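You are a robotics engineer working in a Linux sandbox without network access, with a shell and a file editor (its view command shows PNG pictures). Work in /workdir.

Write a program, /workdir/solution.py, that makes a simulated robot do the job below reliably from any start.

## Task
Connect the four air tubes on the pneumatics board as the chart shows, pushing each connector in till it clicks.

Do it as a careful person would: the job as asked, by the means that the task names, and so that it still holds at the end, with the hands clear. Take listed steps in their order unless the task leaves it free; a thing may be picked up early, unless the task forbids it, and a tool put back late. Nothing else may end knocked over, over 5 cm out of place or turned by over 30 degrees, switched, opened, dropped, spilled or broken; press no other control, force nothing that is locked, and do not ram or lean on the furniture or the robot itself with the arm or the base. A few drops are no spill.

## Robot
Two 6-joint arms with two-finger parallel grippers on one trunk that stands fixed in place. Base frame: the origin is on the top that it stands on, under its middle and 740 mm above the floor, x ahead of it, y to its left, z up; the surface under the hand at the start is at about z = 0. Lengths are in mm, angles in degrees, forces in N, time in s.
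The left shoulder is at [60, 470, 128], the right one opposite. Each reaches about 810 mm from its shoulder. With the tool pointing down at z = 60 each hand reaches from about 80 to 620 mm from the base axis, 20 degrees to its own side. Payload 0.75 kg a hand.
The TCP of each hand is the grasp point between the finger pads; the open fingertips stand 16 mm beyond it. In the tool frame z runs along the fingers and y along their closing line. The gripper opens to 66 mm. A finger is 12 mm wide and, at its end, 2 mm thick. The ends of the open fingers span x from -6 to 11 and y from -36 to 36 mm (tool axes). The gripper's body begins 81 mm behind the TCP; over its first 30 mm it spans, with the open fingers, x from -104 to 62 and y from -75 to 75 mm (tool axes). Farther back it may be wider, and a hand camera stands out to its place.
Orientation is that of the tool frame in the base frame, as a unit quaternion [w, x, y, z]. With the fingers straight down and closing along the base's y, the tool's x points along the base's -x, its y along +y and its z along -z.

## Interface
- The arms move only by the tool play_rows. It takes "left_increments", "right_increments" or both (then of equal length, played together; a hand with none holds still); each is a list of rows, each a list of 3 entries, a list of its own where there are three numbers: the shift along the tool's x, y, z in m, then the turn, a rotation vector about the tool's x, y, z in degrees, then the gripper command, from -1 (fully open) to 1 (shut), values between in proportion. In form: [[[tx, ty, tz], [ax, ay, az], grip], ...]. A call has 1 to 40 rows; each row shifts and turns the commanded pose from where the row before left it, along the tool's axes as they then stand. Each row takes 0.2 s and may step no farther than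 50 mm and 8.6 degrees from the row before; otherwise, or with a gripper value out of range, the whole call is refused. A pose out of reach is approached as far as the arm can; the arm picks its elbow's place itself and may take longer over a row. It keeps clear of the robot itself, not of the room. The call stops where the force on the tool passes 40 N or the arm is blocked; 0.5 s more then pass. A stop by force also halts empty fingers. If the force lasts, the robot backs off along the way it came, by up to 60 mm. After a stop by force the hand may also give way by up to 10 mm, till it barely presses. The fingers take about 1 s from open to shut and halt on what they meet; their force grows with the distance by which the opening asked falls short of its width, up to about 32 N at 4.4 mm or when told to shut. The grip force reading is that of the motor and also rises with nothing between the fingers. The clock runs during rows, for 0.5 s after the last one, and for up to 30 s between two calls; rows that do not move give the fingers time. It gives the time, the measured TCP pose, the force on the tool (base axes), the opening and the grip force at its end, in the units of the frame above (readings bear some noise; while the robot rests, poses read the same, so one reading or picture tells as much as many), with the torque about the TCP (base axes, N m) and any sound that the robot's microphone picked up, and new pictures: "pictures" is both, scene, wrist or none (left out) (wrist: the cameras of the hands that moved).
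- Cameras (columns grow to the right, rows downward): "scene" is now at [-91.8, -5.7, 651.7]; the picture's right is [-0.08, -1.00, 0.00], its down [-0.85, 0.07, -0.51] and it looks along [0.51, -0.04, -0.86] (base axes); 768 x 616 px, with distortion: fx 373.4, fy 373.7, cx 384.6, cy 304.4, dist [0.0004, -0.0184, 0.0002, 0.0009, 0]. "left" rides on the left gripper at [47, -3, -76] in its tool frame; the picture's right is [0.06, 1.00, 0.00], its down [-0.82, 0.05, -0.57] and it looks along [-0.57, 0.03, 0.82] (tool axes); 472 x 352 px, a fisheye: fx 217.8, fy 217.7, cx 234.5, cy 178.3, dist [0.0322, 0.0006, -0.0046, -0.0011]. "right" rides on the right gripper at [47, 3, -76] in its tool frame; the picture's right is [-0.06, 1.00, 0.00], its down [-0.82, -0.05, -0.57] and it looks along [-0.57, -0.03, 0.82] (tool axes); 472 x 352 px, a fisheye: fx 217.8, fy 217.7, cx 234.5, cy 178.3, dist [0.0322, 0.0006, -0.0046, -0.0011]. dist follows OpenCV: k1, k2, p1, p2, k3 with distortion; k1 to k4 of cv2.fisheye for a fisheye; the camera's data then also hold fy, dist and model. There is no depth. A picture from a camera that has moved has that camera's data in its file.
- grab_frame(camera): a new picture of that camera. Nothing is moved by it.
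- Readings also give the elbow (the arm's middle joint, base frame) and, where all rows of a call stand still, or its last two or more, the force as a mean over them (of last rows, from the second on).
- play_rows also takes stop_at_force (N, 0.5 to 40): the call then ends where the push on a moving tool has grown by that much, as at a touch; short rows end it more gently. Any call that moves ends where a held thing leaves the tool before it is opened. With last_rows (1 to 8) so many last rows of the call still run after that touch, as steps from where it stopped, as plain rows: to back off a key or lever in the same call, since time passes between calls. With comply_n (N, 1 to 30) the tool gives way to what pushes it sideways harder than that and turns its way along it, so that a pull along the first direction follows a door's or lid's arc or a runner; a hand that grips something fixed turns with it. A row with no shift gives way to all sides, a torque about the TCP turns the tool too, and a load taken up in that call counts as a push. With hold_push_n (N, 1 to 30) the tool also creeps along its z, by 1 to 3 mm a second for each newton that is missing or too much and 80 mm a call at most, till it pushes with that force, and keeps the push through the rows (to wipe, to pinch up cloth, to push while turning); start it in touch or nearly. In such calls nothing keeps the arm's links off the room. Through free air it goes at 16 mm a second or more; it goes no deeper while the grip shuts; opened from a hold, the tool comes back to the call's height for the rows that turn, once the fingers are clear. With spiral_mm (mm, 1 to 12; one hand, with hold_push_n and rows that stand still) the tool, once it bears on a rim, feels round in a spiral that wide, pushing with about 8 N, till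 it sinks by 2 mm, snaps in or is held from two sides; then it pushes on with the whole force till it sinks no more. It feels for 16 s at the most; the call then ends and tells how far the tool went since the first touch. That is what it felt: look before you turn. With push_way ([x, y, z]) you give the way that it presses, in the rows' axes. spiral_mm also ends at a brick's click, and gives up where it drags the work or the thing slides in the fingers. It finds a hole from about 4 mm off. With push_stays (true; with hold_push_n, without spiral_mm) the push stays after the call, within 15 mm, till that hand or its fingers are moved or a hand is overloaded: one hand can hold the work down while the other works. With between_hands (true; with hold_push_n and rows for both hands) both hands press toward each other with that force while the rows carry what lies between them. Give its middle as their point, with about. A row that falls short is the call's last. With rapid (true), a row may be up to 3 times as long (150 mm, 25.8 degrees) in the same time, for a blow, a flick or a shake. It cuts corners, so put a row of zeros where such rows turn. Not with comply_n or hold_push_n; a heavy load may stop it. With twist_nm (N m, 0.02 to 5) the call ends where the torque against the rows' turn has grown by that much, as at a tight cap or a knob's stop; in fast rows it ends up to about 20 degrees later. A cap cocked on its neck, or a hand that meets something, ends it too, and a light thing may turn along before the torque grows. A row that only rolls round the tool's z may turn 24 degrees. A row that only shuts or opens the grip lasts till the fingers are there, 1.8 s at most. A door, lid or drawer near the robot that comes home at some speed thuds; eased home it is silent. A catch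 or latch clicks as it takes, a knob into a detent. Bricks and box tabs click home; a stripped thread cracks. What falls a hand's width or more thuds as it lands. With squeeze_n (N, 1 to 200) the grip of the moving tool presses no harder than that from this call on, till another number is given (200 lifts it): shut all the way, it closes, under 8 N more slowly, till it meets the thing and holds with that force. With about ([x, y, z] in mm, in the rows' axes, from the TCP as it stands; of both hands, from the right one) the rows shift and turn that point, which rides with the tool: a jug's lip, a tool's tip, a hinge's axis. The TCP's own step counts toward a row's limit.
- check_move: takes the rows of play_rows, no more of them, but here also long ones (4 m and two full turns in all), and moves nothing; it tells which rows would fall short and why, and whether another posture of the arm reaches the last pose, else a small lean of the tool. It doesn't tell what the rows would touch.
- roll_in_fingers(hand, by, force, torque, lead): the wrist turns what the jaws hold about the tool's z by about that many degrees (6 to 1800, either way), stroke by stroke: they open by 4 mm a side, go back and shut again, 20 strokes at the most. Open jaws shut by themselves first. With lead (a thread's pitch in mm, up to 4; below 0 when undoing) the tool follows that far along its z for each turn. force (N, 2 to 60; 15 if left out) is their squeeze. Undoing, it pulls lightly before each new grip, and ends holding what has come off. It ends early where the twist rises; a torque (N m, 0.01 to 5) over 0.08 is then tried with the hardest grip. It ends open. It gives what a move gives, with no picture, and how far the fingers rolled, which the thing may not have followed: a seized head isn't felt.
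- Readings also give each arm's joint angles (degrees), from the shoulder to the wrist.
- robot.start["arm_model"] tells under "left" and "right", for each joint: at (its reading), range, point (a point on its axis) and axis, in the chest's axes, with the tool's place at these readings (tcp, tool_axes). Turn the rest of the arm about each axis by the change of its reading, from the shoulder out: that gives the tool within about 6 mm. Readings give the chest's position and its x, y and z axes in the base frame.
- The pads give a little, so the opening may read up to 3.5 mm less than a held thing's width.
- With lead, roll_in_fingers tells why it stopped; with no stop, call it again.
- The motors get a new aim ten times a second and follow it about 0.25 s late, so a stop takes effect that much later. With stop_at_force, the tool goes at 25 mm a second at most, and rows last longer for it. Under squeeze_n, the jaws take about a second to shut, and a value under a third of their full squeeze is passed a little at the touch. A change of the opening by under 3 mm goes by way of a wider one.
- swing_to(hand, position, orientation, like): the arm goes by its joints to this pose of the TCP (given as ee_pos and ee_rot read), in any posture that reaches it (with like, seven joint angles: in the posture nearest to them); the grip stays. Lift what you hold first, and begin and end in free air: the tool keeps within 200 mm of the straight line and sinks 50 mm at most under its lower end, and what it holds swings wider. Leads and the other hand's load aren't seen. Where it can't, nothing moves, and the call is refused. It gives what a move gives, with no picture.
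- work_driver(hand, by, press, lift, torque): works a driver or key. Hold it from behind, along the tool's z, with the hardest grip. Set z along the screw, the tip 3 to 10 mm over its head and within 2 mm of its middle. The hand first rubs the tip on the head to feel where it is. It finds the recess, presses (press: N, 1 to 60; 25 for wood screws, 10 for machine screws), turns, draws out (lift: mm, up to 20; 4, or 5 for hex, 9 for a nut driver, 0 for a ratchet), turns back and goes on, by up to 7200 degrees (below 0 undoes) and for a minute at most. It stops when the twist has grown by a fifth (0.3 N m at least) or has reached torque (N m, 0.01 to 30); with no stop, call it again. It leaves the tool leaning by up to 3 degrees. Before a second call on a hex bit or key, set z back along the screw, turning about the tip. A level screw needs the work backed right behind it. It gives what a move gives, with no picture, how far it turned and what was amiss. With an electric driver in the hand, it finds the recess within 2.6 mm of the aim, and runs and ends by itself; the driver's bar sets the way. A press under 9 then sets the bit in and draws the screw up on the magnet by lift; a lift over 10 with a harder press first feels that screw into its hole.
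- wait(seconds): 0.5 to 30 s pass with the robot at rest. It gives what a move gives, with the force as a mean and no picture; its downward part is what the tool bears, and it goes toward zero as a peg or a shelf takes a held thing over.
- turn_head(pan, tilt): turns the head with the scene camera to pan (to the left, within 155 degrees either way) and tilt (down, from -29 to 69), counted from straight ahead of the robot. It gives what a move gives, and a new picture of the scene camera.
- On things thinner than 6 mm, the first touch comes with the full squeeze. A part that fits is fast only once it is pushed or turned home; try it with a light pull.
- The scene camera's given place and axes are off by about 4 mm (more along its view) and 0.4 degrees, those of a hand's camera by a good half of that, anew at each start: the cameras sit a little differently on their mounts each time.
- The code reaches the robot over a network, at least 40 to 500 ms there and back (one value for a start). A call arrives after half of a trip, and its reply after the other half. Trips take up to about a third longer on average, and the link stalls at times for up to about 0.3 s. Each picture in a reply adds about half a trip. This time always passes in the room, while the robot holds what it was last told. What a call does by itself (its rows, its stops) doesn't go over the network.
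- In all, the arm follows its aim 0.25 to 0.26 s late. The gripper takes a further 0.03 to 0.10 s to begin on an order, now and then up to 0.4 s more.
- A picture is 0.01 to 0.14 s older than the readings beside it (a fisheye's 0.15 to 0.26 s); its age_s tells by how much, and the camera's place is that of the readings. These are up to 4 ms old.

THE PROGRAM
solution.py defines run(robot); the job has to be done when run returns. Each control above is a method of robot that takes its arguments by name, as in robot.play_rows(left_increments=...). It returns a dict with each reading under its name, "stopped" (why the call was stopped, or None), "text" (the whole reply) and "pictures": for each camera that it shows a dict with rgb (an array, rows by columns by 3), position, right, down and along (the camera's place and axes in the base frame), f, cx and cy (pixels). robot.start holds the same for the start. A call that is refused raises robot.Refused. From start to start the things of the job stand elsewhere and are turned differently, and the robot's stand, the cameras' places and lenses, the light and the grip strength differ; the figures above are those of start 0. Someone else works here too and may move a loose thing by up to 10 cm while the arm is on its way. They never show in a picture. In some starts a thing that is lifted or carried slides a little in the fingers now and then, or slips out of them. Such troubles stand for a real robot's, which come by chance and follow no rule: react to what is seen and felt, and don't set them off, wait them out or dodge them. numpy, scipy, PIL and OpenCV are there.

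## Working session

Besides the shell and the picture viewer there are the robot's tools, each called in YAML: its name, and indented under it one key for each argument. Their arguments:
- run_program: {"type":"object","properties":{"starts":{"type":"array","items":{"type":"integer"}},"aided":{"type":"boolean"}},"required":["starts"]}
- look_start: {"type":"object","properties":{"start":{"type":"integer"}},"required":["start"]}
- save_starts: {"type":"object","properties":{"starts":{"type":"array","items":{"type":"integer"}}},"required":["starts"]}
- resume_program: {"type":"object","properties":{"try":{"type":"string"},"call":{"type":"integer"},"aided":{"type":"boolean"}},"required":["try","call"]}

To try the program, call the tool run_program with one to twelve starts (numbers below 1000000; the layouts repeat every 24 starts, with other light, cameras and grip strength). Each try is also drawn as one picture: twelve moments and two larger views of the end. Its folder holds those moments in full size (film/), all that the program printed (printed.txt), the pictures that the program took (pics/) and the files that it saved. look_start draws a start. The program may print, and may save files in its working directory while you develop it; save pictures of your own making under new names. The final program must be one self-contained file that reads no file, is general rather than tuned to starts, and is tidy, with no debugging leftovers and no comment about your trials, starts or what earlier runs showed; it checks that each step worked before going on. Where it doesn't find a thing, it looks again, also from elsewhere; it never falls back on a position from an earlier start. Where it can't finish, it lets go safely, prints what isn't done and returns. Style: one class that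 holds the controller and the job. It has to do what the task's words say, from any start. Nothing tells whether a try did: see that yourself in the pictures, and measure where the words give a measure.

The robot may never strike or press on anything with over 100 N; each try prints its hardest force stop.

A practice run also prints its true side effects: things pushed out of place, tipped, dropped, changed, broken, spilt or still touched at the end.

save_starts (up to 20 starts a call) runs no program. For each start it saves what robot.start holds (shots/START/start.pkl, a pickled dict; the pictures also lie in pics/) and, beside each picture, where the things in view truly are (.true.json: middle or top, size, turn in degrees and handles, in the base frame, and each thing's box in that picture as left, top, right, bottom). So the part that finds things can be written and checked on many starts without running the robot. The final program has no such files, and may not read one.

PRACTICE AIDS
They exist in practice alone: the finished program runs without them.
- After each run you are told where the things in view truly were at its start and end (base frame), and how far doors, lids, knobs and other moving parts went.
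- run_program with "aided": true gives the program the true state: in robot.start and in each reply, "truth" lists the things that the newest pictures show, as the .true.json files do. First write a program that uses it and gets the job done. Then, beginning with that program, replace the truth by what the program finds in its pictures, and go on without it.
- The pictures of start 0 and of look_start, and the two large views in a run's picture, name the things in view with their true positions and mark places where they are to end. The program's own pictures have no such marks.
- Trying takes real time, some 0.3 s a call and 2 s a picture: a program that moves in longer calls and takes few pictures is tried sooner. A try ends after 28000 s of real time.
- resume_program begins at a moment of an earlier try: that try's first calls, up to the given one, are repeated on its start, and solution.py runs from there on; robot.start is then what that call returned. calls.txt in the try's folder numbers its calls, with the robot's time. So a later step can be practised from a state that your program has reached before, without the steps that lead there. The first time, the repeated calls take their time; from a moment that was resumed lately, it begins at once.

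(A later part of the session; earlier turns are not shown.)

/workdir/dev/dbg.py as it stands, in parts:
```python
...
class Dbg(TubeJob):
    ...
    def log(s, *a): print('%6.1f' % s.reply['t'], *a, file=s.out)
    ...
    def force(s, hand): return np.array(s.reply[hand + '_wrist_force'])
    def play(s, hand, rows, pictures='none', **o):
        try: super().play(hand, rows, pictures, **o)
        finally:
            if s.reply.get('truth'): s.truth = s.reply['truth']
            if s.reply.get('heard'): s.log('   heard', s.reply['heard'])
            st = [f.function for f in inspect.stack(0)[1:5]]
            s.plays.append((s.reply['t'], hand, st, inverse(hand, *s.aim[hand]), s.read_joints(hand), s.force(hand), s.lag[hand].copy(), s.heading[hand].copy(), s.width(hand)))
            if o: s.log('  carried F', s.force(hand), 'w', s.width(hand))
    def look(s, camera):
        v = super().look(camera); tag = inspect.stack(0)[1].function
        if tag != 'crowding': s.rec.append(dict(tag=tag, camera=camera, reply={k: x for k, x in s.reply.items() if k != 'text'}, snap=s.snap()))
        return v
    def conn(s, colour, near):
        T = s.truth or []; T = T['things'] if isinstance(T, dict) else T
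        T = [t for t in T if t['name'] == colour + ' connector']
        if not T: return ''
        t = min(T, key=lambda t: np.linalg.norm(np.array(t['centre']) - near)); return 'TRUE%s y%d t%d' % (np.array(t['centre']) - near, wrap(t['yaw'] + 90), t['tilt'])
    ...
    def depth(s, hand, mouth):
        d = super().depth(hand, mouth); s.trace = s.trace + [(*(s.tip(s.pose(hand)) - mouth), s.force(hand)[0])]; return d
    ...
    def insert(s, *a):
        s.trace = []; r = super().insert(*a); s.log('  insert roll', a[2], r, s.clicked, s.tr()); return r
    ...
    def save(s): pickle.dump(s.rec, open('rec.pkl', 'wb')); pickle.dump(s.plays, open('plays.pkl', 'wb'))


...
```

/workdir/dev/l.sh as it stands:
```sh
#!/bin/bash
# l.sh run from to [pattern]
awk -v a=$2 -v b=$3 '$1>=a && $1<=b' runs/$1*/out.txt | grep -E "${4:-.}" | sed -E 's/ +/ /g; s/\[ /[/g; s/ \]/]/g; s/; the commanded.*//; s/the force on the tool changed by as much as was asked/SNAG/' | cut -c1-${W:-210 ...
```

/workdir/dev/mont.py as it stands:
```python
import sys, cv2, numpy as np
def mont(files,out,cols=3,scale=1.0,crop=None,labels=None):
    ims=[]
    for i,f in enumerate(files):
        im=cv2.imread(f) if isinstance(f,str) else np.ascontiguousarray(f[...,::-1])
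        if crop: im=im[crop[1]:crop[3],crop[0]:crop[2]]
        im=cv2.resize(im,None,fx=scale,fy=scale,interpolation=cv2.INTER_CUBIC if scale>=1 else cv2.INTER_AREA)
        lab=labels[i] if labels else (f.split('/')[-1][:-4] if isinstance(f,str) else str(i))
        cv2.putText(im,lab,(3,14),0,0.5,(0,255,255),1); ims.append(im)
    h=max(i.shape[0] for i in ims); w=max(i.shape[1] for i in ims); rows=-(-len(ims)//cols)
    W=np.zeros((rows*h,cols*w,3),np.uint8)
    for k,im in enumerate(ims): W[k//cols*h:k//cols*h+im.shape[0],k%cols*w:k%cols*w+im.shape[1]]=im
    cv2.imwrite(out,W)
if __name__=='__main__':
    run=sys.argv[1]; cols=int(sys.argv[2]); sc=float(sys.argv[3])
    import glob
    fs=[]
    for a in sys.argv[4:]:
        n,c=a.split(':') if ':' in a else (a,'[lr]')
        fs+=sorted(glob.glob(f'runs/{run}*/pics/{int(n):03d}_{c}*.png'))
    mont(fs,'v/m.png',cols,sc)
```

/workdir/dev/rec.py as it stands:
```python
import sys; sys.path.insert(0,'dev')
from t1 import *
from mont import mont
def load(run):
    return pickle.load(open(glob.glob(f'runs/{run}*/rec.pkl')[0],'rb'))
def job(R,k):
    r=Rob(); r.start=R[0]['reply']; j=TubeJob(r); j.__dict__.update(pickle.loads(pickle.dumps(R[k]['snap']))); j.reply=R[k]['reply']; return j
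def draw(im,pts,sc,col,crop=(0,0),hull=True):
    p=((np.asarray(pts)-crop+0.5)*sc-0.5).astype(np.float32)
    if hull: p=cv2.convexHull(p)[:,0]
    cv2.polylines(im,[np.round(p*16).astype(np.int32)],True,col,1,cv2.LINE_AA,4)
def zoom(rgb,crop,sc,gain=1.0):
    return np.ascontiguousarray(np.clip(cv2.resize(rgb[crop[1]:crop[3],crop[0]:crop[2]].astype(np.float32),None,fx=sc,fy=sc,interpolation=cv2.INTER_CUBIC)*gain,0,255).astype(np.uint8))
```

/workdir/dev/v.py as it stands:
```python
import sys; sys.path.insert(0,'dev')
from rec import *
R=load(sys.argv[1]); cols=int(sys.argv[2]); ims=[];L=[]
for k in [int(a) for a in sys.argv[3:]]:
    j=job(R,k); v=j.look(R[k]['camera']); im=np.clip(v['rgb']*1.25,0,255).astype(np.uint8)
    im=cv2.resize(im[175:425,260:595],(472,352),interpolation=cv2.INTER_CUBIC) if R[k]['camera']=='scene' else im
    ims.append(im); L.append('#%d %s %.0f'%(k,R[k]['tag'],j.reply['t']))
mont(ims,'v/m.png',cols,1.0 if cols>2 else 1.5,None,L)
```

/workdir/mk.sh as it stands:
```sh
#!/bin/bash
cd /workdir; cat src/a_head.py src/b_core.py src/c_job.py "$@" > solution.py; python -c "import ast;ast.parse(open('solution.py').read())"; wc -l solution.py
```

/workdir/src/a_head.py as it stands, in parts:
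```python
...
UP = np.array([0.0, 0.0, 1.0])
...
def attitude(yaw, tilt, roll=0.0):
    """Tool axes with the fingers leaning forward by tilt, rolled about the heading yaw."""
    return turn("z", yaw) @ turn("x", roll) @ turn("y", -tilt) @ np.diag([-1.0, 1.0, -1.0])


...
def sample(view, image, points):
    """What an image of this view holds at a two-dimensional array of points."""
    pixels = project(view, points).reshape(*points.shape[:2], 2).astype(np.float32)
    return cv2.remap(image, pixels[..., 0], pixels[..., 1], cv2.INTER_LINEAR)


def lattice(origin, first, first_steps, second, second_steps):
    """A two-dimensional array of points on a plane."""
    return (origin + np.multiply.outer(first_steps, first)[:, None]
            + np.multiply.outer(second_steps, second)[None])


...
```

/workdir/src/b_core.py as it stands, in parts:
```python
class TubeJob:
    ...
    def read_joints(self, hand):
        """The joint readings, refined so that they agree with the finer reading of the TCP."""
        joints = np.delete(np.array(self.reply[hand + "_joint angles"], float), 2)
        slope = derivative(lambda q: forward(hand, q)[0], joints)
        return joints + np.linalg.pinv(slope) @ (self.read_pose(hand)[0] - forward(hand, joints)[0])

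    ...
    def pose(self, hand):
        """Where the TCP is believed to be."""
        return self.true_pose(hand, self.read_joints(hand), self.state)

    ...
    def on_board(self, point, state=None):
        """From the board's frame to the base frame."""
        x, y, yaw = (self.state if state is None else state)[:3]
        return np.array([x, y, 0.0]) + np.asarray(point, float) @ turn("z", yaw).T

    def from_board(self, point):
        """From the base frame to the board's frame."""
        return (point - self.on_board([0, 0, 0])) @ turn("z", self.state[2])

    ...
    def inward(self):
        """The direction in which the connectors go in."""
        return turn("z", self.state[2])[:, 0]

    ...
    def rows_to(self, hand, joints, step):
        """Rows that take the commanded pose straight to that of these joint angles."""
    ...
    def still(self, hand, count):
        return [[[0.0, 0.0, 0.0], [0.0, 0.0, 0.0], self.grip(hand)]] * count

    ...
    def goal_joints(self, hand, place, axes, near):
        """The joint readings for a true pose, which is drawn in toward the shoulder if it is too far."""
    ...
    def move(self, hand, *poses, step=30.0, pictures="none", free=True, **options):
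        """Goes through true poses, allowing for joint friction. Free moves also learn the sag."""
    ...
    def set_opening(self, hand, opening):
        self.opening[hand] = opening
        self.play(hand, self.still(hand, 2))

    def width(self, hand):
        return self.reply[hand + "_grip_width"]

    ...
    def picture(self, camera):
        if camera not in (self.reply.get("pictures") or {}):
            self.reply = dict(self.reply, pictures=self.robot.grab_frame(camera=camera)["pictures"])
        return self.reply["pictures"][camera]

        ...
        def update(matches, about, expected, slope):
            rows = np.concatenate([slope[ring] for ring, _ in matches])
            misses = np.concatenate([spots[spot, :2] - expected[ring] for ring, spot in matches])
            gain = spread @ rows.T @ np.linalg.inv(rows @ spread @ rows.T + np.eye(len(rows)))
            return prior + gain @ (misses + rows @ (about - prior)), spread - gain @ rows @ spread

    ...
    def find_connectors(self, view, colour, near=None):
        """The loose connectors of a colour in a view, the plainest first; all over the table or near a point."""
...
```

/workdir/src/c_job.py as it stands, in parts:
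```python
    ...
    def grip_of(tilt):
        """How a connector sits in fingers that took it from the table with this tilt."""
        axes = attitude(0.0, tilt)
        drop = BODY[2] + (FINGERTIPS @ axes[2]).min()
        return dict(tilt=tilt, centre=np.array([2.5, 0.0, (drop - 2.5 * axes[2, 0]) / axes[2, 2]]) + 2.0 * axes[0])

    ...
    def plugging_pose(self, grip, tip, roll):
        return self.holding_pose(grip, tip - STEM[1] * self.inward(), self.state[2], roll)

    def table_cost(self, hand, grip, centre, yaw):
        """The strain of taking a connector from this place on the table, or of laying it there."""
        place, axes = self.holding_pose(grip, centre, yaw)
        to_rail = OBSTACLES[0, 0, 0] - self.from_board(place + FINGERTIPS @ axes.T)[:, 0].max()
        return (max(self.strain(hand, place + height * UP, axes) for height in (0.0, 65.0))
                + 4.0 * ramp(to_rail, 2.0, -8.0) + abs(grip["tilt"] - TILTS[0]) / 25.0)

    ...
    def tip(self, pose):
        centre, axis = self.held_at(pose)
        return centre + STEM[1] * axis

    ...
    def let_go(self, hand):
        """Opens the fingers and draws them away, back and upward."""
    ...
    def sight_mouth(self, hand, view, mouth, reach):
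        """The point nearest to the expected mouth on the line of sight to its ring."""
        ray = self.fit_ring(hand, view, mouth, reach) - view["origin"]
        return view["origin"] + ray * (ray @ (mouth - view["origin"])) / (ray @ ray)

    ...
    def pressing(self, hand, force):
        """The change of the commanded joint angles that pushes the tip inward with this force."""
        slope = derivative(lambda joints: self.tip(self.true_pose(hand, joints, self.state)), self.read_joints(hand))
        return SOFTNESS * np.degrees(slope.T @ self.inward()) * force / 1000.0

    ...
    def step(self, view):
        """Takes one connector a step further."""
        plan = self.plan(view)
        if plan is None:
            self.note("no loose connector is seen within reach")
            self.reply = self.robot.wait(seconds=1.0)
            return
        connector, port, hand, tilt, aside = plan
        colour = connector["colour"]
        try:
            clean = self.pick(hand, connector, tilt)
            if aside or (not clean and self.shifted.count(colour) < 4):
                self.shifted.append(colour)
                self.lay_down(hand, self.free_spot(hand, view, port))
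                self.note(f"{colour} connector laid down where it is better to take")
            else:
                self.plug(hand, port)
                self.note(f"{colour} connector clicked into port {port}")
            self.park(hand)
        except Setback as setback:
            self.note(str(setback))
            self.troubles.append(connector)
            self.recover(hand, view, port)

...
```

View /workdir/v/m.png

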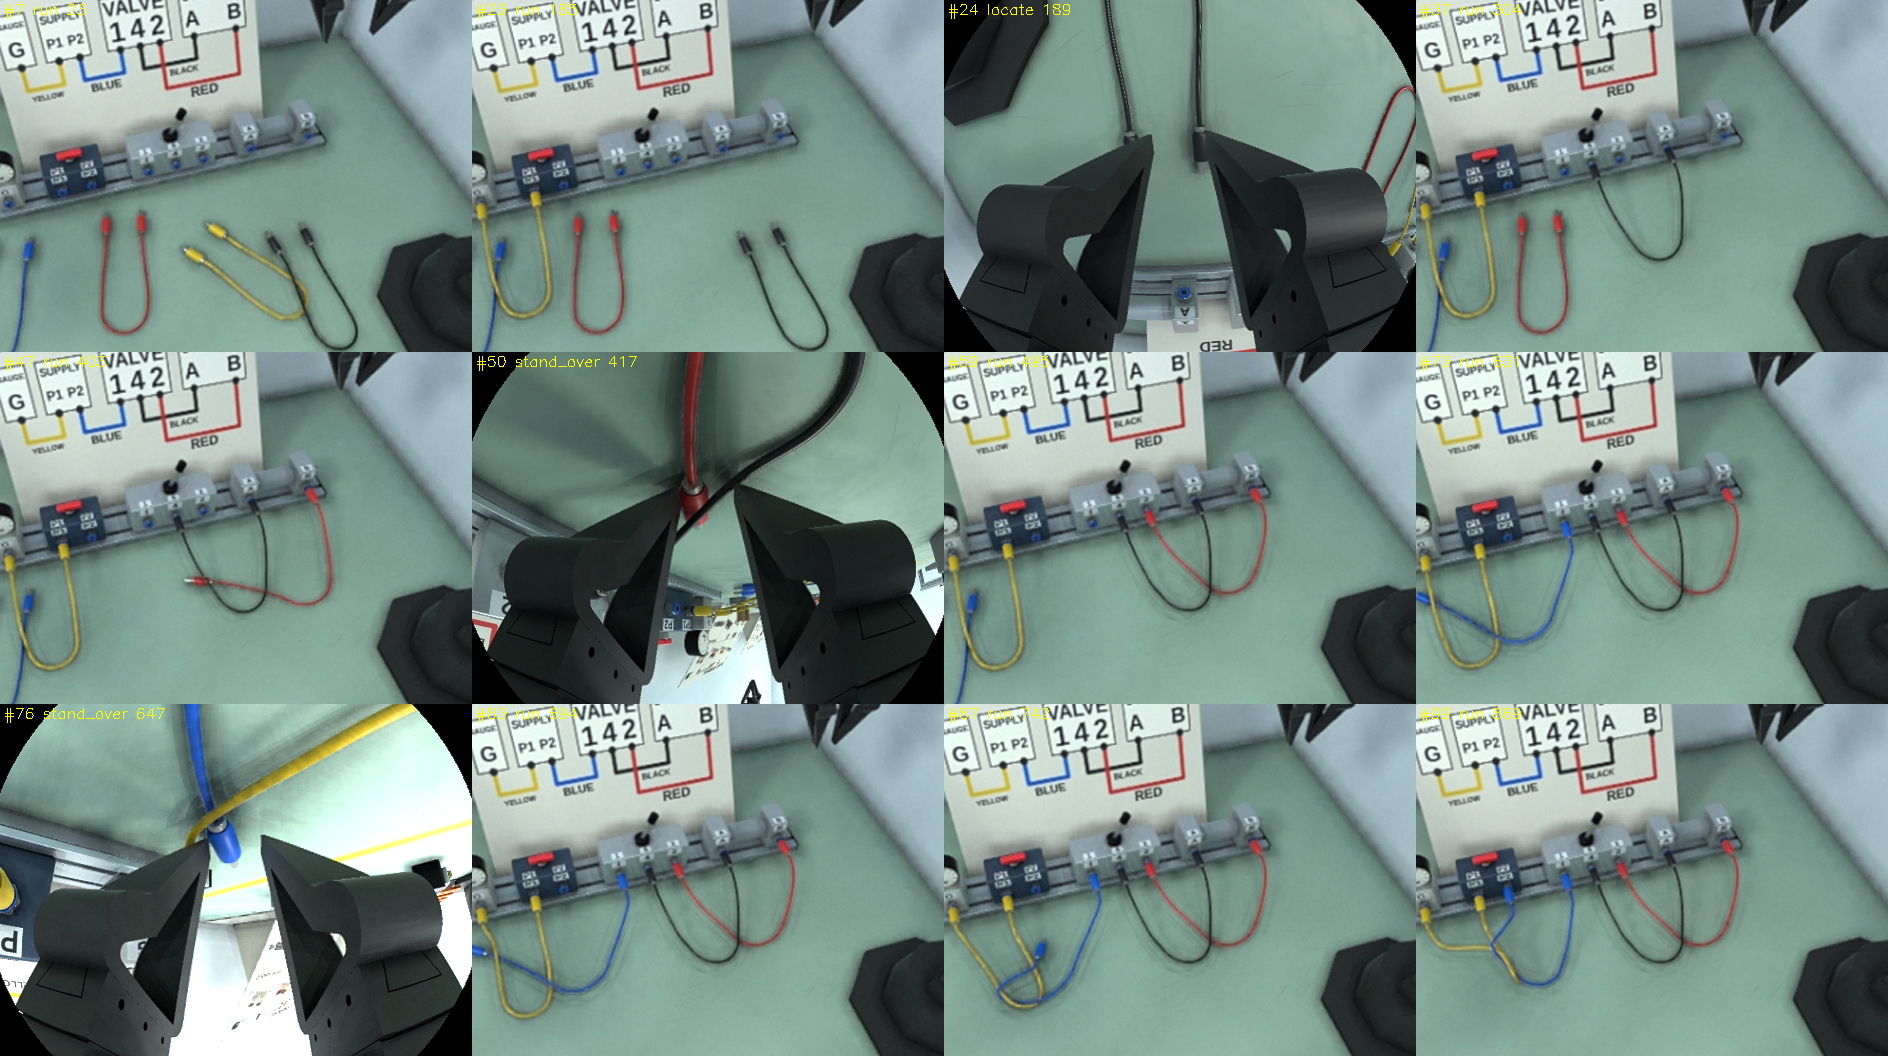

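```bash
cd /workdir && W=150 dev/l.sh 015_start19 20 945 "PLAN|NOTE|spot|heard pop|heard thud|seated.* 0\.[0-4]" | sed 's/NOTE the right arm stopped: stopped in//; s/ connector laid down.*/ laid/; s/ connector clicked into port/ OK/'; dev/l.sh 015_start19 380 490 carried; K=$(grep -o "#[0-9]* PLAN" runs/015_start19/out.txt | tr -d '#A-Z\n'); echo $K
```

```text
 26.2 #8 PLAN yellow [383.4 -188.3] yaw 0 sc 0.93 clut 0.00 ('G', 'right', 30.0, True)
 42.4 spot [310.3 -40. 6.5]
 66.7 NOTE yellow laid
 70.1 #12 PLAN black [395.9 -344.3] yaw 14 sc 0.99 clut 0.00 ('4', 'right', 22.0, False)
 124.8 NOTE black OK 4
 127.6 #18 PLAN black [408.3 -387.5] yaw -44 sc 0.92 clut 0.00 ('A', 'right', 30.0, False)
 176.5 NOTE black OK A
 178.7 #24 PLAN red [389.5 -99.9] yaw -24 sc 0.90 clut 0.25 ('B', 'right', 30.0, False)
 242.0 NOTE red OK B
 244.0 #30 PLAN red [387.6 -147.] yaw 64 sc 0.67 clut 0.17 ('2', 'right', 30.0, False)
 260.1 spot [409.2 -204. 6.5]
 277.8 NOTE red laid
 280.6 #34 PLAN red [400.8 -199.3] yaw 27 sc 0.95 clut 0.22 ('2', 'right', 30.0, False)
 357.4 NOTE red OK 2
 360.1 #42 PLAN blue [390.3 42.1] yaw -15 sc 0.84 clut 0.15 ('1', 'left', 30.0, True)
 374.7 spot [369.5 21. 6.5]
 393.1 NOTE blue laid
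 396.4 #46 PLAN blue [359.8 16.8] yaw -18 sc 0.90 clut 0.10 ('1', 'right', 30.0, False)
 417.8  row 6 (right hand): SNAG
 417.8 spot [349.4 -23.9 6.5]
 419.8  row 2 (right hand): SNAG
 421.9 heard thud
 427.5 #50 PLAN blue [369.7 8.6] yaw -23 sc 0.92 clut 0.05 ('1', 'right', 30.0, False)
 449.6  row 6 (right hand): SNAG
 449.6 spot [349.4 -23.9 6.5]
 451.4  row 2 (right hand): SNAG
 459.1 #54 PLAN blue [375.6 -3.6] yaw -25 sc 0.93 clut 0.01 ('1', 'right', 30.0, False)
 479.7  row 6 (right hand): SNAG
 479.7 spot [369.4 -39. 6.5]
 502.4 #58 PLAN blue [365.9 -45.3] yaw -24 sc 0.85 clut 0.10 ('1', 'right', 30.0, False)
 558.6 NOTE blue OK 1
 561.6 #64 PLAN blue [384.7 37.1] yaw 53 sc 0.73 clut 0.07 ('P2', 'right', 30.0, False)
 642.4 NOTE blue OK P2
 645.8 #73 PLAN yellow [348.5 -268.3] yaw -11 sc 0.93 clut 1.00 ('G', 'right', 30.0, True)
 661.8 spot [288.9 -38.7 6.5]
 672.2  row 13 (right hand): SNAG
 672.2 spot [288.9 -38.7 6.5]
 675.9  row 4 (right hand): SNAG
 682.6 #77 PLAN yellow [381.4 -171.6] yaw 32 sc 0.94 clut 0.16 ('G', 'right', 30.0, True)
 731.3 NOTE the right fingers do not hold the connector (opening 9.0)
 738.8 #82 PLAN yellow [408.4 -252.2] yaw 33 sc 0.93 clut 0.36 ('P1', 'right', 30.0, False)
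 764.1  row 11 (right hand): SNAG
 764.1 spot [408.4 -189.1 6.5]
 786.6 #86 PLAN yellow [353.4 -175.1] yaw 81 sc 0.94 clut 0.50 ('P1', 'right', 30.0, False)
 804.9 spot [348.6 -128.9 6.5]
 820.4 NOTE yellow laid
 823.4 #90 PLAN yellow [349.2 -121.] yaw 28 sc 0.94 clut 0.00 ('P1', 'right', 30.0, False)
 884.4 NOTE yellow OK P1
 888.0 #96 PLAN yellow [447.8 -154.2] yaw 14 sc 0.57 clut 0.62 ('G', 'right', 38.0, True)
 892.1 NOTE the yellow connector is not where it was seen
 899.5 #98 PLAN yellow [447.6 -154.4] yaw 12 sc 0.59 clut 0.63 ('G', 'right', 38.0, True)
 903.6 NOTE the yellow connector is not where it was seen
 910.8 #100 PLAN yellow [447.8 -154.2] yaw 14 sc 0.57 clut 0.61 ('G', 'right', 38.0, True)
 914.9 NOTE the yellow connector is not where it was seen
 921.9 #102 PLAN yellow [447.7 -154.3] yaw 13 sc 0.57 clut 0.61 ('G', 'right', 38.0, True)
 926.1 NOTE the yellow connector is not where it was seen
 933.2 #104 PLAN yellow [447.7 -154.3] yaw 13 sc 0.58 clut 0.66 ('G', 'right', 38.0, True)
 937.4 NOTE the yellow connector is not where it was seen
 417.8 carried F [-6.1 -17.6 -2.1] w 11.4
 419.8 carried F [-6.9 -17.5 -1.7] w 11.4
 449.6 carried F [-8.1 -19.2 -2.5] w 11.5
 451.4 carried F [-7.4 -18.7 -1.1] w 11.5
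 479.7 carried F [-7.6 -17.6 -2.6] w 11.5
 482.9 carried F [4.7 11.7 -1.7] w 11.5
8 12 18 24 30 34 42 46 50 54 58 64 73 77 82 86 90 96 98 100 102 104
```

```bash
cd /workdir && sed -i 's/im=cv2.resize(im\[175:425,260:595\],(472,352),interpolation=cv2.INTER_CUBIC) if R\[k\]\[.camera.\]==.scene. else im/c=project(v,j.on_board([-110,-220,0]))[0].astype(int); im=cv2.resize(im[max(c[1]-125,0):c[1]+125,max(c[0]-175,0):c[0]+160],(472,352),interpolation=cv2.INTER_CUBIC) if R[k]["camera"]=="scene" else im/' dev/v.py && python dev/v.py 015_start19 4 8 12 30 42 73 76 77 82 86 90 96 97
```

```text
(no output)
```

View /workdir/v/m.png

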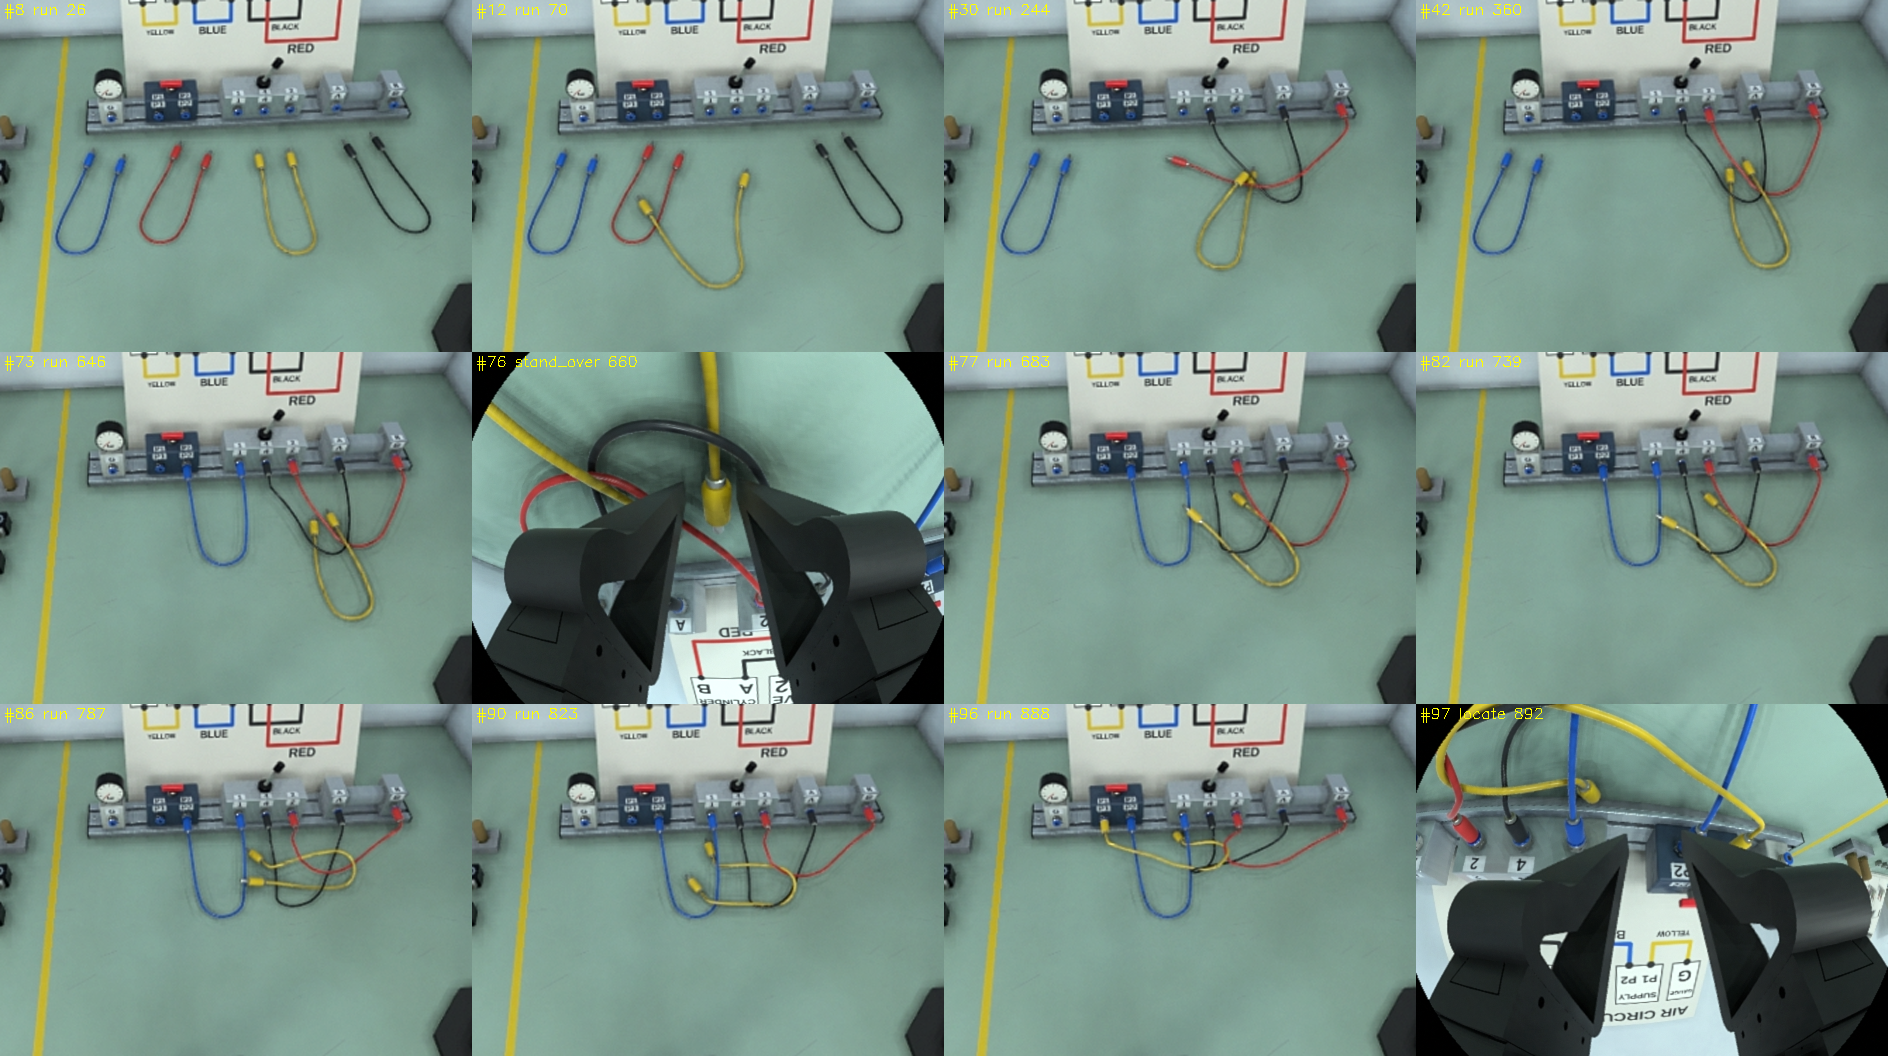

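```bash
cd /workdir && awk 'NR<4' runs/015_start22/calls.txt; grep -nE " 37[0-4]\.[0-9]" runs/015_start22/calls.txt | cut -c1-150 | head -5
cat > dev/res.py <<'E'

def restore(robot, run, k):
    R = pickle.load(open(f'/workdir/runs/{run}/rec.pkl', 'rb'))
    start = robot.start
    class First: pass
    first = First(); first.start = R[0]['reply']
    if 'right' not in first.start['pictures']: first.start = pickle.load(open('/workdir/shots/0/start.pkl', 'rb'))
    job = Dbg(first); job.robot = robot; job.__dict__.update(R[k]['snap']); job.reply = start; job.rec.append(R[0])
    return job
def shot(job, hand, name):
    from PIL import Image
    job.reply = dict(job.reply, pictures={})
    Image.fromarray(job.picture(hand)['rgb']).save(name + '.png')
E
cat > dev/x1.py <<'E'
def run(robot):
    job = restore(robot, '015_start22', 46); hand = 'right'
    n = [0]; play = job.play
    def spy(h, rows, pictures='none', **o):
        try: play(h, rows, pictures, **o)
        finally:
            d = job.from_board(job.tip(job.pose(hand)))
            if d[0] > 2:
                n[0] += 1; shot(job, hand, 's%02d' % n[0]); T = job.reply.get('truth')
                job.log(n[0], d, job.force(hand), job.conn('red', job.mouth('B')), job.reply[hand + '_wrist_torque'])
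    job.play = spy
    try:
        mouth = job.sight_mouth(hand, job.look(hand), job.mouth('B'), 8.0)
        job.insert(hand, mouth, 0.0, 4.0)
    except Setback as e: job.log(e)
    shot(job, 'scene', 'scene')
    for p in [(145, 60, 20), (145, 0, 20), (120, 60, 20), (145, 100, 20), (170, 0, 20)]:
      for tilt in (30, 14):
        place, axes = job.aim[hand]; goal = np.array(p, float); ga = attitude(0, tilt)
        rows = [[(axes.T @ np.array([-40, 0, 60.]) / 1000).tolist(), [0, 0, 0], -1], [(axes.T @ (goal - place - [-40, 0, 60]) / 1000).tolist(), Rotation.from_matrix(axes.T @ ga).as_rotvec(degrees=True).tolist(), -1]]
        job.log(p, tilt, robot.check_move(right_increments=rows)['text'][:200].replace('\n', ' '))
E
./mk.sh dev/dbg.py dev/res.py dev/x1.py
```

```text
1 5.1 s play_rows
2 6.8 s play_rows
3 8.9 s play_rows
253:253 371.2 s play_rows
254:254 373.2 s play_rows
255:255 374.1 s play_rows
256:256 374.8 s play_rows
1246 solution.py
```

resume_program:
  try: "runs/015_start22"
  call: 254
  aided: true

```text
start 22: the program crashed; ended at 370 s after 0 calls; force stops 0; side effects: pn red tube b is still touched; picture: runs/016_start22/film.png
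truly, at the start (base frame, mm): yellow air tube middle [168.0, -221.0, 3.0]; yellow connector middle [237.0, -138.0, 7.0], turned -52.0 degrees; yellow connector middle [267.0, -183.0, 7.0], turned -55.0 degrees; blue air tube middle [220.0, 144.0, 3.0]; blue connector middle [327.0, 142.0, 7.0], turned -106.0 degrees; blue connector middle [312.0, 90.0, 7.0], turned -106.0 degrees; black air tube middle [118.0, -290.0, 4.0]; black connector middle [222.0, -260.0, 7.0], turned -83.0 degrees; black connector middle [221.0, -313.0, 7.0], turned -90.0 degrees; red air tube middle [216.0, -33.0, 3.0]; red connector middle [323.0, -28.0, 7.0], turned -102.0 degrees; red connector middle [311.0, -81.0, 7.0], turned -102.0 degrees; valve terminal leaflet middle [537.0, 570.0, 133.0], turned -90.0 degrees; exhaust silencer middle [370.0, 334.0, 32.0], turned -90.0 degrees; solenoid coil middle [291.0, 352.0, 14.0], turned -90.0 degrees; exhaust silencer middle [370.0, 282.0, 32.0], turned -90.0 degrees
truly, at the end (base frame, mm): yellow air tube middle [263.0, 65.0, 23.0]; yellow connector middle [364.0, 105.0, 42.0], turned -89.0 degrees; yellow connector middle [363.0, 25.0, 42.0], turned -90.0 degrees; blue air tube middle [220.0, 144.0, 3.0]; blue connector middle [327.0, 142.0, 7.0], turned -106.0 degrees; blue connector middle [312.0, 90.0, 7.0], turned -106.0 degrees; black air tube middle [254.0, -206.0, 16.0]; black connector middle [365.0, -155.0, 42.0], turned -90.0 degrees; black connector middle [326.0, -314.0, 6.0], turned -133.0 degrees; red air tube middle [238.0, -282.0, 14.0]; red connector middle [281.0, -126.0, 6.0], turned -22.0 degrees; red connector middle [337.0, -380.0, 43.0], turned -90.0 degrees; valve terminal leaflet middle [537.0, 570.0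, 133.0], turned -90.0 degrees; exhaust silencer middle [370.0, 334.0, 32.0], turned -90.0 degrees; solenoid coil middle [291.0, 352.0, 14.0], turned -90.0 degrees; exhaust silencer middle [370.0, 282.0, 32.0], turned -90.0 degrees
Traceback (most recent call last):
  File "solution.py", line 1238, in run
    mouth = job.sight_mouth(hand, job.look(hand), job.mouth('B'), 8.0)
                                  ~~~~~~~~^^^^^^
  File "solution.py", line 1160, in look
    if tag != 'crowding': s.rec.append(dict(tag=tag, camera=camera, reply={k: x for k, x in s.reply.items() if k != 'text'}, snap=s.snap()))
                                                                                                                                  ~~~~~~^^
  File "solution.py", line 1148, in snap
    def snap(s): return {k: pickle.loads(pickle.dumps(v)) for k, v in s.__dict__.items() if k not in ('robot', 'out', 'rec', 'reply', 'truth', 'plays')}
                                         ~~~~~~~~~~~~^^^
AttributeError: Can't get local object 'run.<locals>.spy'
```

```bash
cd /workdir && sed -i "s/'truth', 'plays')}/'truth', 'plays', 'play')}/" dev/dbg.py && ./mk.sh dev/dbg.py dev/res.py dev/x1.py
```

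```text
1246 solution.py
```

resume_program:
  try: "runs/015_start22"
  call: 254
  aided: true

```text
start 22: the program ran to its end; ended at 394 s after 49 calls; force stops 0; side effects: pn red tube b is still touched; picture: runs/017_start22/film.png
truly, at the start (base frame, mm): yellow air tube middle [168.0, -221.0, 3.0]; yellow connector middle [237.0, -138.0, 7.0], turned -52.0 degrees; yellow connector middle [267.0, -183.0, 7.0], turned -55.0 degrees; blue air tube middle [220.0, 144.0, 3.0]; blue connector middle [327.0, 142.0, 7.0], turned -106.0 degrees; blue connector middle [312.0, 90.0, 7.0], turned -106.0 degrees; black air tube middle [118.0, -290.0, 4.0]; black connector middle [222.0, -260.0, 7.0], turned -83.0 degrees; black connector middle [221.0, -313.0, 7.0], turned -90.0 degrees; red air tube middle [216.0, -33.0, 3.0]; red connector middle [323.0, -28.0, 7.0], turned -102.0 degrees; red connector middle [311.0, -81.0, 7.0], turned -102.0 degrees; valve terminal leaflet middle [537.0, 570.0, 133.0], turned -90.0 degrees; exhaust silencer middle [370.0, 334.0, 32.0], turned -90.0 degrees; solenoid coil middle [291.0, 352.0, 14.0], turned -90.0 degrees; exhaust silencer middle [370.0, 282.0, 32.0], turned -90.0 degrees
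truly, at the end (base frame, mm): yellow air tube middle [263.0, 65.0, 23.0]; yellow connector middle [364.0, 105.0, 42.0], turned -89.0 degrees; yellow connector middle [363.0, 25.0, 42.0], turned -90.0 degrees; blue air tube middle [220.0, 144.0, 3.0]; blue connector middle [327.0, 142.0, 7.0], turned -106.0 degrees; blue connector middle [312.0, 90.0, 7.0], turned -106.0 degrees; black air tube middle [254.0, -205.0, 15.0]; black connector middle [365.0, -155.0, 42.0], turned -90.0 degrees; black connector middle [326.0, -314.0, 6.0], turned -133.0 degrees; red air tube middle [252.0, -288.0, 16.0]; red connector middle [280.0, -129.0, 6.0], turned -23.0 degrees; red connector middle [364.0, -380.0, 43.0], turned -89.0 degrees; valve terminal leaflet middle [537.0, 570.0, 133.0], turned -90.0 degrees; exhaust silencer middle [370.0, 334.0, 32.0], turned -90.0 degrees; solenoid coil middle [291.0, 352.0, 14.0], turned -90.0 degrees; exhaust silencer middle [370.0, 282.0, 32.0], turned -90.0 degrees
```

```bash
cd /workdir && dev/l.sh 017 0 9999; ls runs/017*/*.png | wc -l
```

```text
 370.4 #1 ring [0. -0.2 4.5] tip-ring [-13.1 0.7 -1.9]
 379.4 1 [2.1 -485.2 45.] [-6.9 -1.8 0.7] TRUE[-18.6 -3.1 1.] y0 t88 [-0.09, 0.12, -0.04]
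 380.4 2 [3.1 -484.7 45.] [-8.6 -0.8 -1.6] TRUE[-17.6 -2.1 1.] y0 t88 [0.04, -0.1, -0.05]
 381.4 3 [3.9 -484.5 44.8] [-8.9 -1.4 -0.8] TRUE[-16.6 -2.1 1.] y1 t88 [-0.02, 0.08, -0.06]
 382.4 4 [5. -484.6 44.8] [-9.6 0.8 1.] TRUE[-15.6 -2.1 1.] y1 t88 [-0.12, 0.2, -0.08]
 383.3 5 [5.2 -484.5 44.8] [-10.7 -1.2 -1.3] TRUE[-15.6 -2.1 1.] y1 t88 [0.03, -0.04, -0.04]
 384.3 6 [7. -484.5 44.7] [-10.4 0.9 -0.2] TRUE[-13.6 -2.1 1.] y1 t88 [-0.12, 0.2, -0.07]
 385.3 7 [7.6 -484.4 44.8] [-8.4 -1.1 -3.6] TRUE[-13.6 -2.1 1.] y1 t88 [-0.01, 0.3, 0.09]
 386.4 8 [8.3 -484.6 45.6] [-11.3 -0.3 -3.6] TRUE[-12.6 -2.1 1.] y1 t87 [-0.02, 0.27, -0.02]
 387.3 9 [9.3 -484.6 45.7] [-12. 0. -2.4] TRUE[-11.6 -2.1 1.] y1 t86 [-0.03, 0.39, 0.06]
 388.3 10 [9.9 -484.5 45.8] [-18.8 -1.1 -4.2] TRUE[-10.6 -2.1 1.] y1 t86 [0.16, -0.06, 0.04]
 389.3 11 [10.4 -484.4 45.8] [-19.4 1.1 -3.5] TRUE[-10.6 -2.1 1.] y1 t86 [-0.11, 0.41, -0.03]
 390.3 12 [11.1 -483.9 45.7] [-19.2 -0.3 -2.7] TRUE[-9.6 -2.1 1.] y1 t86 [-0.15, 0.54, 0.04]
 391.3 13 [12.5 -483.8 45.7] [-24.6 -1.5 -5.6] TRUE[-8.6 -2.1 1.] y1 t86 [0.04, 0.09, 0.06]
 392.2 heard snap
 392.2 14 [14.3 -484. 45.7] [-24.1 -1.1 -5.6] TRUE[-6.6 -2.1 1.] y1 t86 [-0.05, 0.14, 0.07]
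 392.2 insert roll 0.0 True True -6.6(4) -5.9(7) -4.2(7)[0.2,-0.6] -2.1(6) -1.1(7) 0.1(7) 1.1(9)[0.4,-0.4] 1.9(9) 3.0(10) 3.2(11) 5.1(10)[0.6,-0.7] 5.1(10) 5.6(8) 6.3(11) 7.3(12)[0.5,0.3] 7.9(19) 8.4(19) 9.1(19
 392.2 (145, 60, 20) 30 every row is in reach
 392.2 (145, 60, 20) 14 every row is in reach
 392.2 (145, 0, 20) 30 every row is in reach
 392.2 (145, 0, 20) 14 every row is in reach
 392.2 (120, 60, 20) 30 right hand would fall short: row 2 (row 2: the arm would meet the robot's body; short by 7.0 mm and 0.0 degrees; another posture of the arm reaches the last pose)
 392.2 (120, 60, 20) 14 every row is in reach
 392.2 (145, 100, 20) 30 every row is in reach
 392.2 (145, 100, 20) 14 every row is in reach
 392.2 (170, 0, 20) 30 every row is in reach
 392.2 (170, 0, 20) 14 every row is in reach
16
```

```bash
cd /workdir && cat > dev/x1.py <<'E'
def run(robot):
    global PUSH_FORCE
    job = restore(robot, '015_start22', 46); hand = 'right'
    mouth = job.sight_mouth(hand, job.look(hand), job.mouth('B'), 8.0)
    PUSH_FORCE = 11.5
    job.insert(hand, mouth, 0.0, 4.0)
    n = [0]; play = job.play
    def spy(h, rows, pictures='none', **o):
        try: play(h, rows, pictures, **o)
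        finally:
            d = job.from_board(job.tip(job.pose(hand)))
            n[0] += 1; shot(job, hand, 's%02d' % n[0])
            job.log(n[0], d, job.force(hand), job.conn('red', job.mouth('B')), job.width(hand))
    job.play = spy
    job.move(hand, job.pose(hand), free=False)
    tip = job.tip(job.pose(hand))
    job.set_opening(hand, 22.0)
    job.move(hand, job.plugging_pose(job.held, tip - 23 * job.inward(), 0.0), step=6.0)
    job.move(hand, job.plugging_pose(job.held, tip - 21 * job.inward(), 0.0), step=6.0)
    job.set_opening(hand, 0.0)
    line = job.tip(job.pose(hand)); force = 6.0; job.clicked = False
    while not job.clicked and force < 34:
        d = job.depth(hand, line)
        command = job.goal_joints(hand, *job.plugging_pose(job.held, line + d * job.inward(), 0.0), job.read_joints(hand)) + job.lag[hand] + job.pressing(hand, force)
        job.play(hand, job.rows_to(hand, command, 4.0)); force += 2.5
    job.move(hand, job.pose(hand), free=False)
    job.play(hand, job.rows_to(hand, job.read_joints(hand) + job.lag[hand] + job.pressing(hand, -11), 4.0) + job.still(hand, 2))
    job.let_go(hand)
E
./mk.sh dev/dbg.py dev/res.py dev/x1.py
```

```text
1253 solution.py
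```

resume_program:
  try: "runs/015_start22"
  call: 254
  aided: true

```text
start 22: the program crashed; ended at 410 s after 52 calls; force stops 0; side effects: none; picture: runs/018_start22/film.png
truly, at the start (base frame, mm): yellow air tube middle [168.0, -221.0, 3.0]; yellow connector middle [237.0, -138.0, 7.0], turned -52.0 degrees; yellow connector middle [267.0, -183.0, 7.0], turned -55.0 degrees; blue air tube middle [220.0, 144.0, 3.0]; blue connector middle [327.0, 142.0, 7.0], turned -106.0 degrees; blue connector middle [312.0, 90.0, 7.0], turned -106.0 degrees; black air tube middle [118.0, -290.0, 4.0]; black connector middle [222.0, -260.0, 7.0], turned -83.0 degrees; black connector middle [221.0, -313.0, 7.0], turned -90.0 degrees; red air tube middle [216.0, -33.0, 3.0]; red connector middle [323.0, -28.0, 7.0], turned -102.0 degrees; red connector middle [311.0, -81.0, 7.0], turned -102.0 degrees; valve terminal leaflet middle [537.0, 570.0, 133.0], turned -90.0 degrees; exhaust silencer middle [370.0, 334.0, 32.0], turned -90.0 degrees; solenoid coil middle [291.0, 352.0, 14.0], turned -90.0 degrees; exhaust silencer middle [370.0, 282.0, 32.0], turned -90.0 degrees
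truly, at the end (base frame, mm): yellow air tube middle [263.0, 65.0, 23.0]; yellow connector middle [364.0, 105.0, 42.0], turned -89.0 degrees; yellow connector middle [363.0, 25.0, 42.0], turned -90.0 degrees; blue air tube middle [220.0, 144.0, 3.0]; blue connector middle [327.0, 142.0, 7.0], turned -106.0 degrees; blue connector middle [312.0, 90.0, 7.0], turned -106.0 degrees; black air tube middle [254.0, -205.0, 15.0]; black connector middle [365.0, -155.0, 42.0], turned -90.0 degrees; black connector middle [326.0, -314.0, 6.0], turned -133.0 degrees; red air tube middle [253.0, -292.0, 14.0]; red connector middle [280.0, -133.0, 6.0], turned -21.0 degrees; red connector middle [364.0, -380.0, 42.0], turned -89.0 degrees; valve terminal leaflet middle [537.0, 570.0, 133.0], turned -90.0 degrees; exhaust silencer middle [370.0, 334.0, 32.0], turned -90.0 degrees; solenoid coil middle [291.0, 352.0, 14.0], turned -90.0 degrees; exhaust silencer middle [370.0, 282.0, 32.0], turned -90.0 degrees
Traceback (most recent call last):
  File "solution.py", line 1253, in run
    job.let_go(hand)
    ~~~~~~~~~~^^^^^^
  File "solution.py", line 926, in let_go
    self.move(hand, (clear, axes), (clear + max(0.0, 130.0 - clear[2]) * UP, axes), step=15.0)
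    ~~~~~~~~~^^^^^^^^^^^^^^^^^^^^^^^^^^^^^^^^^^^^^^^^^^^^^^^^^^^^^^^^^^^^^^^^^^^^^^^^^^^^^^^^^
  File "solution.py", line 309, in move
    self.play(hand, rows + self.still(hand, 2 if len(rows) > 2 or pictures != "none" else 0), pictures, **options)
    ~~~~~~~~~^^^^^^^^^^^^^^^^^^^^^^^^^^^^^^^^^^^^^^^^^^^^^^^^^^^^^^^^^^^^^^^^^^^^^^^^^^^^^^^^^^^^^^^^^^^^^^^^^^^^^
  File "solution.py", line 1236, in spy
    d = job.from_board(job.tip(job.pose(hand)))
                       ~~~~~~~^^^^^^^^^^^^^^^^
  File "solution.py", line 886, in tip
    centre, axis = self.held_at(pose)
                   ~~~~~~~~~~~~^^^^^^
  File "solution.py", line 883, in held_at
    return pose[0] + pose[1] @ grip["centre"], pose[1] @ attitude(0.0, grip["tilt"])[0]
                               ~~~~^^^^^^^^^^
TypeError: 'NoneType' object is not subscriptable
```

```bash
cd /workdir && dev/l.sh 018 0 9999; python - <<'E'
import sys,glob; sys.path.insert(0,'dev')
from mont import mont
import numpy as np
from PIL import Image
fs=sorted(glob.glob('runs/018*/s[0-9]*.png')); fs=[fs[i] for i in (0,3,4,7,len(fs)-5,len(fs)-2)]
mont([np.array(Image.open(f).convert('RGB').crop((160,80,310,230)).resize((300,300),Image.BICUBIC)) for f in fs],'v/m.png',6,1.0,None,[f[-7:-4] for f in fs])
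E
```

```text
 370.4 #1 ring [0. -0.2 4.5] tip-ring [-13.1 0.7 -1.9]
 386.1 insert roll 0.0 True False -6.9(5) -5.7(7) -3.5(6)[-0.1,-0.4] -2.9(7) -0.8(6) -0.1(8) 1.0(9)[0.5,-0.3] 1.5(9) 2.5(8) 3.2(11) 5.0(9)[0.5,-0.6] 5.0(9) 5.5(7) 6.2(10) 6.9(13)[0.6,0.2]
 386.9 1 [9.1 -484.7 45.7] [-5.8 -0.2 -1.1] TRUE[-11.6 -2.1 1.] y1 t86 11.6
 389.1 2 [9.7 -485.5 45.6] [2.9 0. -0.1] TRUE[-11.6 -2.1 0.] y0 t90 21.7
 391.3 3 [-14.3 -484.9 46.2] [6.7 1. -0.3] TRUE[-11.6 -2.1 0.] y0 t90 21.7
 392.5 4 [-13.1 -482.3 44.5] [-6.4 -1.7 0.2] TRUE[-11.6 -2.1 0.] y0 t90 21.7
 394.1 5 [-12.3 -484. 44.3] [-4.7 -3.7 -1.1] TRUE[-11.6 -2.1 0.] y-1 t90 2.8
 395.3 6 [-11. -485.1 44.5] [-3. 1.7 -0.5] TRUE[-11.6 -2.1 0.] y1 t89 2.8
 396.4 7 [-10.2 -485.4 45.] [-6.7 0.3 0.9] TRUE[-11.6 -2.1 0.] y1 t89 2.8
 397.4 8 [-9.4 -486.9 45.] [-8.1 -0.7 0.5] TRUE[-11.6 -3.1 0.] y3 t89 2.8
 398.4 9 [-9. -486.7 45.4] [-16.4 -1. -0.5] TRUE[-11.6 -3.1 0.] y3 t89 2.8
 399.4 10 [-7.4 -486.3 46.8] [-11.7 0.6 0.5] TRUE[-10.6 -3.1 1.] y3 t87 2.8
 400.6 11 [-6.6 -486.1 46.2] [-20.2 -1.3 -1.6] TRUE[-9.6 -3.1 1.] y2 t88 2.8
 401.6 heard snap
 401.6 12 [-3.4 -486.1 47.7] [-18.2 -2.2 -0.8] TRUE[-6.6 -3.1 1.] y2 t86 2.8
 402.5 13 [-4.6 -485.8 46.7] [-6.4 1.3 2.1] TRUE[-6.6 -2.1 1.] y2 t87 2.8
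 404.5 14 [-7.7 -485.5 44.6] [6. 3. 2.] TRUE[-6.6 -2.1 0.] y1 t89 2.8
 405.5 15 [-6.9 -485.6 45.2] [-4.2 -2.7 -0.9] TRUE[-6.6 -2.1 0.] y1 t89 2.8
 407.5 16 [-6.9 -485.4 45.1] [-2.6 0.3 -1.] TRUE[-6.6 -2.1 0.] y1 t89 25.6
```

View /workdir/v/m.png

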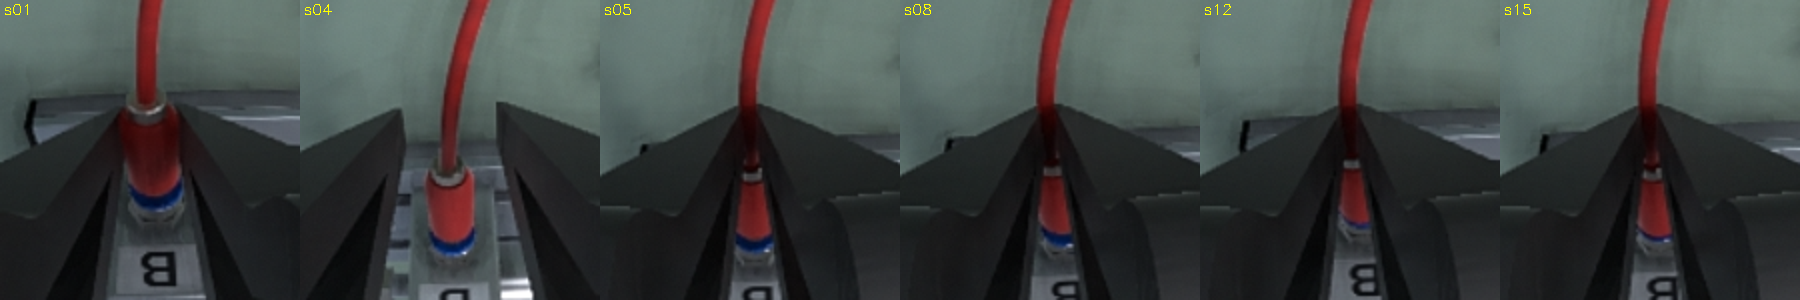

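```bash
cd /workdir && cat > dev/c6.py <<'E'
import sys; sys.path.insert(0,'dev')
from rec import *
R=load('015_start12'); j=job(R,62); v=j.look('right'); print(j.pose('right')[0])
for c in j.find_connectors(v,'black',np.array([278.,-291,6.5])): print(c, j.table_cost('right',j.grip_of(30.),c['centre'],c['yaw']))
j=job(R,75); s=j.look('scene')
xs,ys=np.arange(40.,-300,-1),np.arange(100.,-560,-1)
im=sample(s,s['rgb'],j.on_board(lattice(4*UP,[1,0,0],xs,[0,1,0],ys)))*1.3; im=np.clip(im,0,255).astype(np.uint8)
for x in (-100,-150,-200,-250): cv2.line(im,(0,40-x),(15,40-x),(255,255,255)); cv2.putText(im,str(x),(18,44-x),0,0.4,(255,255,255))
for x in (-150,-200): im[40-x,::6]=255
mont([np.uint8(np.stack([v['black']*255,v['usable']*80,v['black']*0],2)),cv2.resize(im,(660,352))[:,:472],cv2.resize(im,(660,352))[:,188:]],'v/m.png',3,1.0,None,['','',''])
E
python dev/c6.py
```

```text
[ 255.63 -242.76   94.05]
{'colour': 'black', 'centre': array([ 262.82, -346.92,    6.5 ]), 'yaw': np.float64(-10.063494718298216), 'pitch': np.float64(0.0), 'score': np.float32(0.8895), 'covered': np.float64(0.0)} inf
{'colour': 'black', 'centre': array([ 273.01, -293.43,    6.5 ]), 'yaw': np.float64(-10.217438847840185), 'pitch': np.float64(0.0), 'score': np.float32(0.8037958), 'covered': np.float64(0.0009466757762032207)} inf
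```

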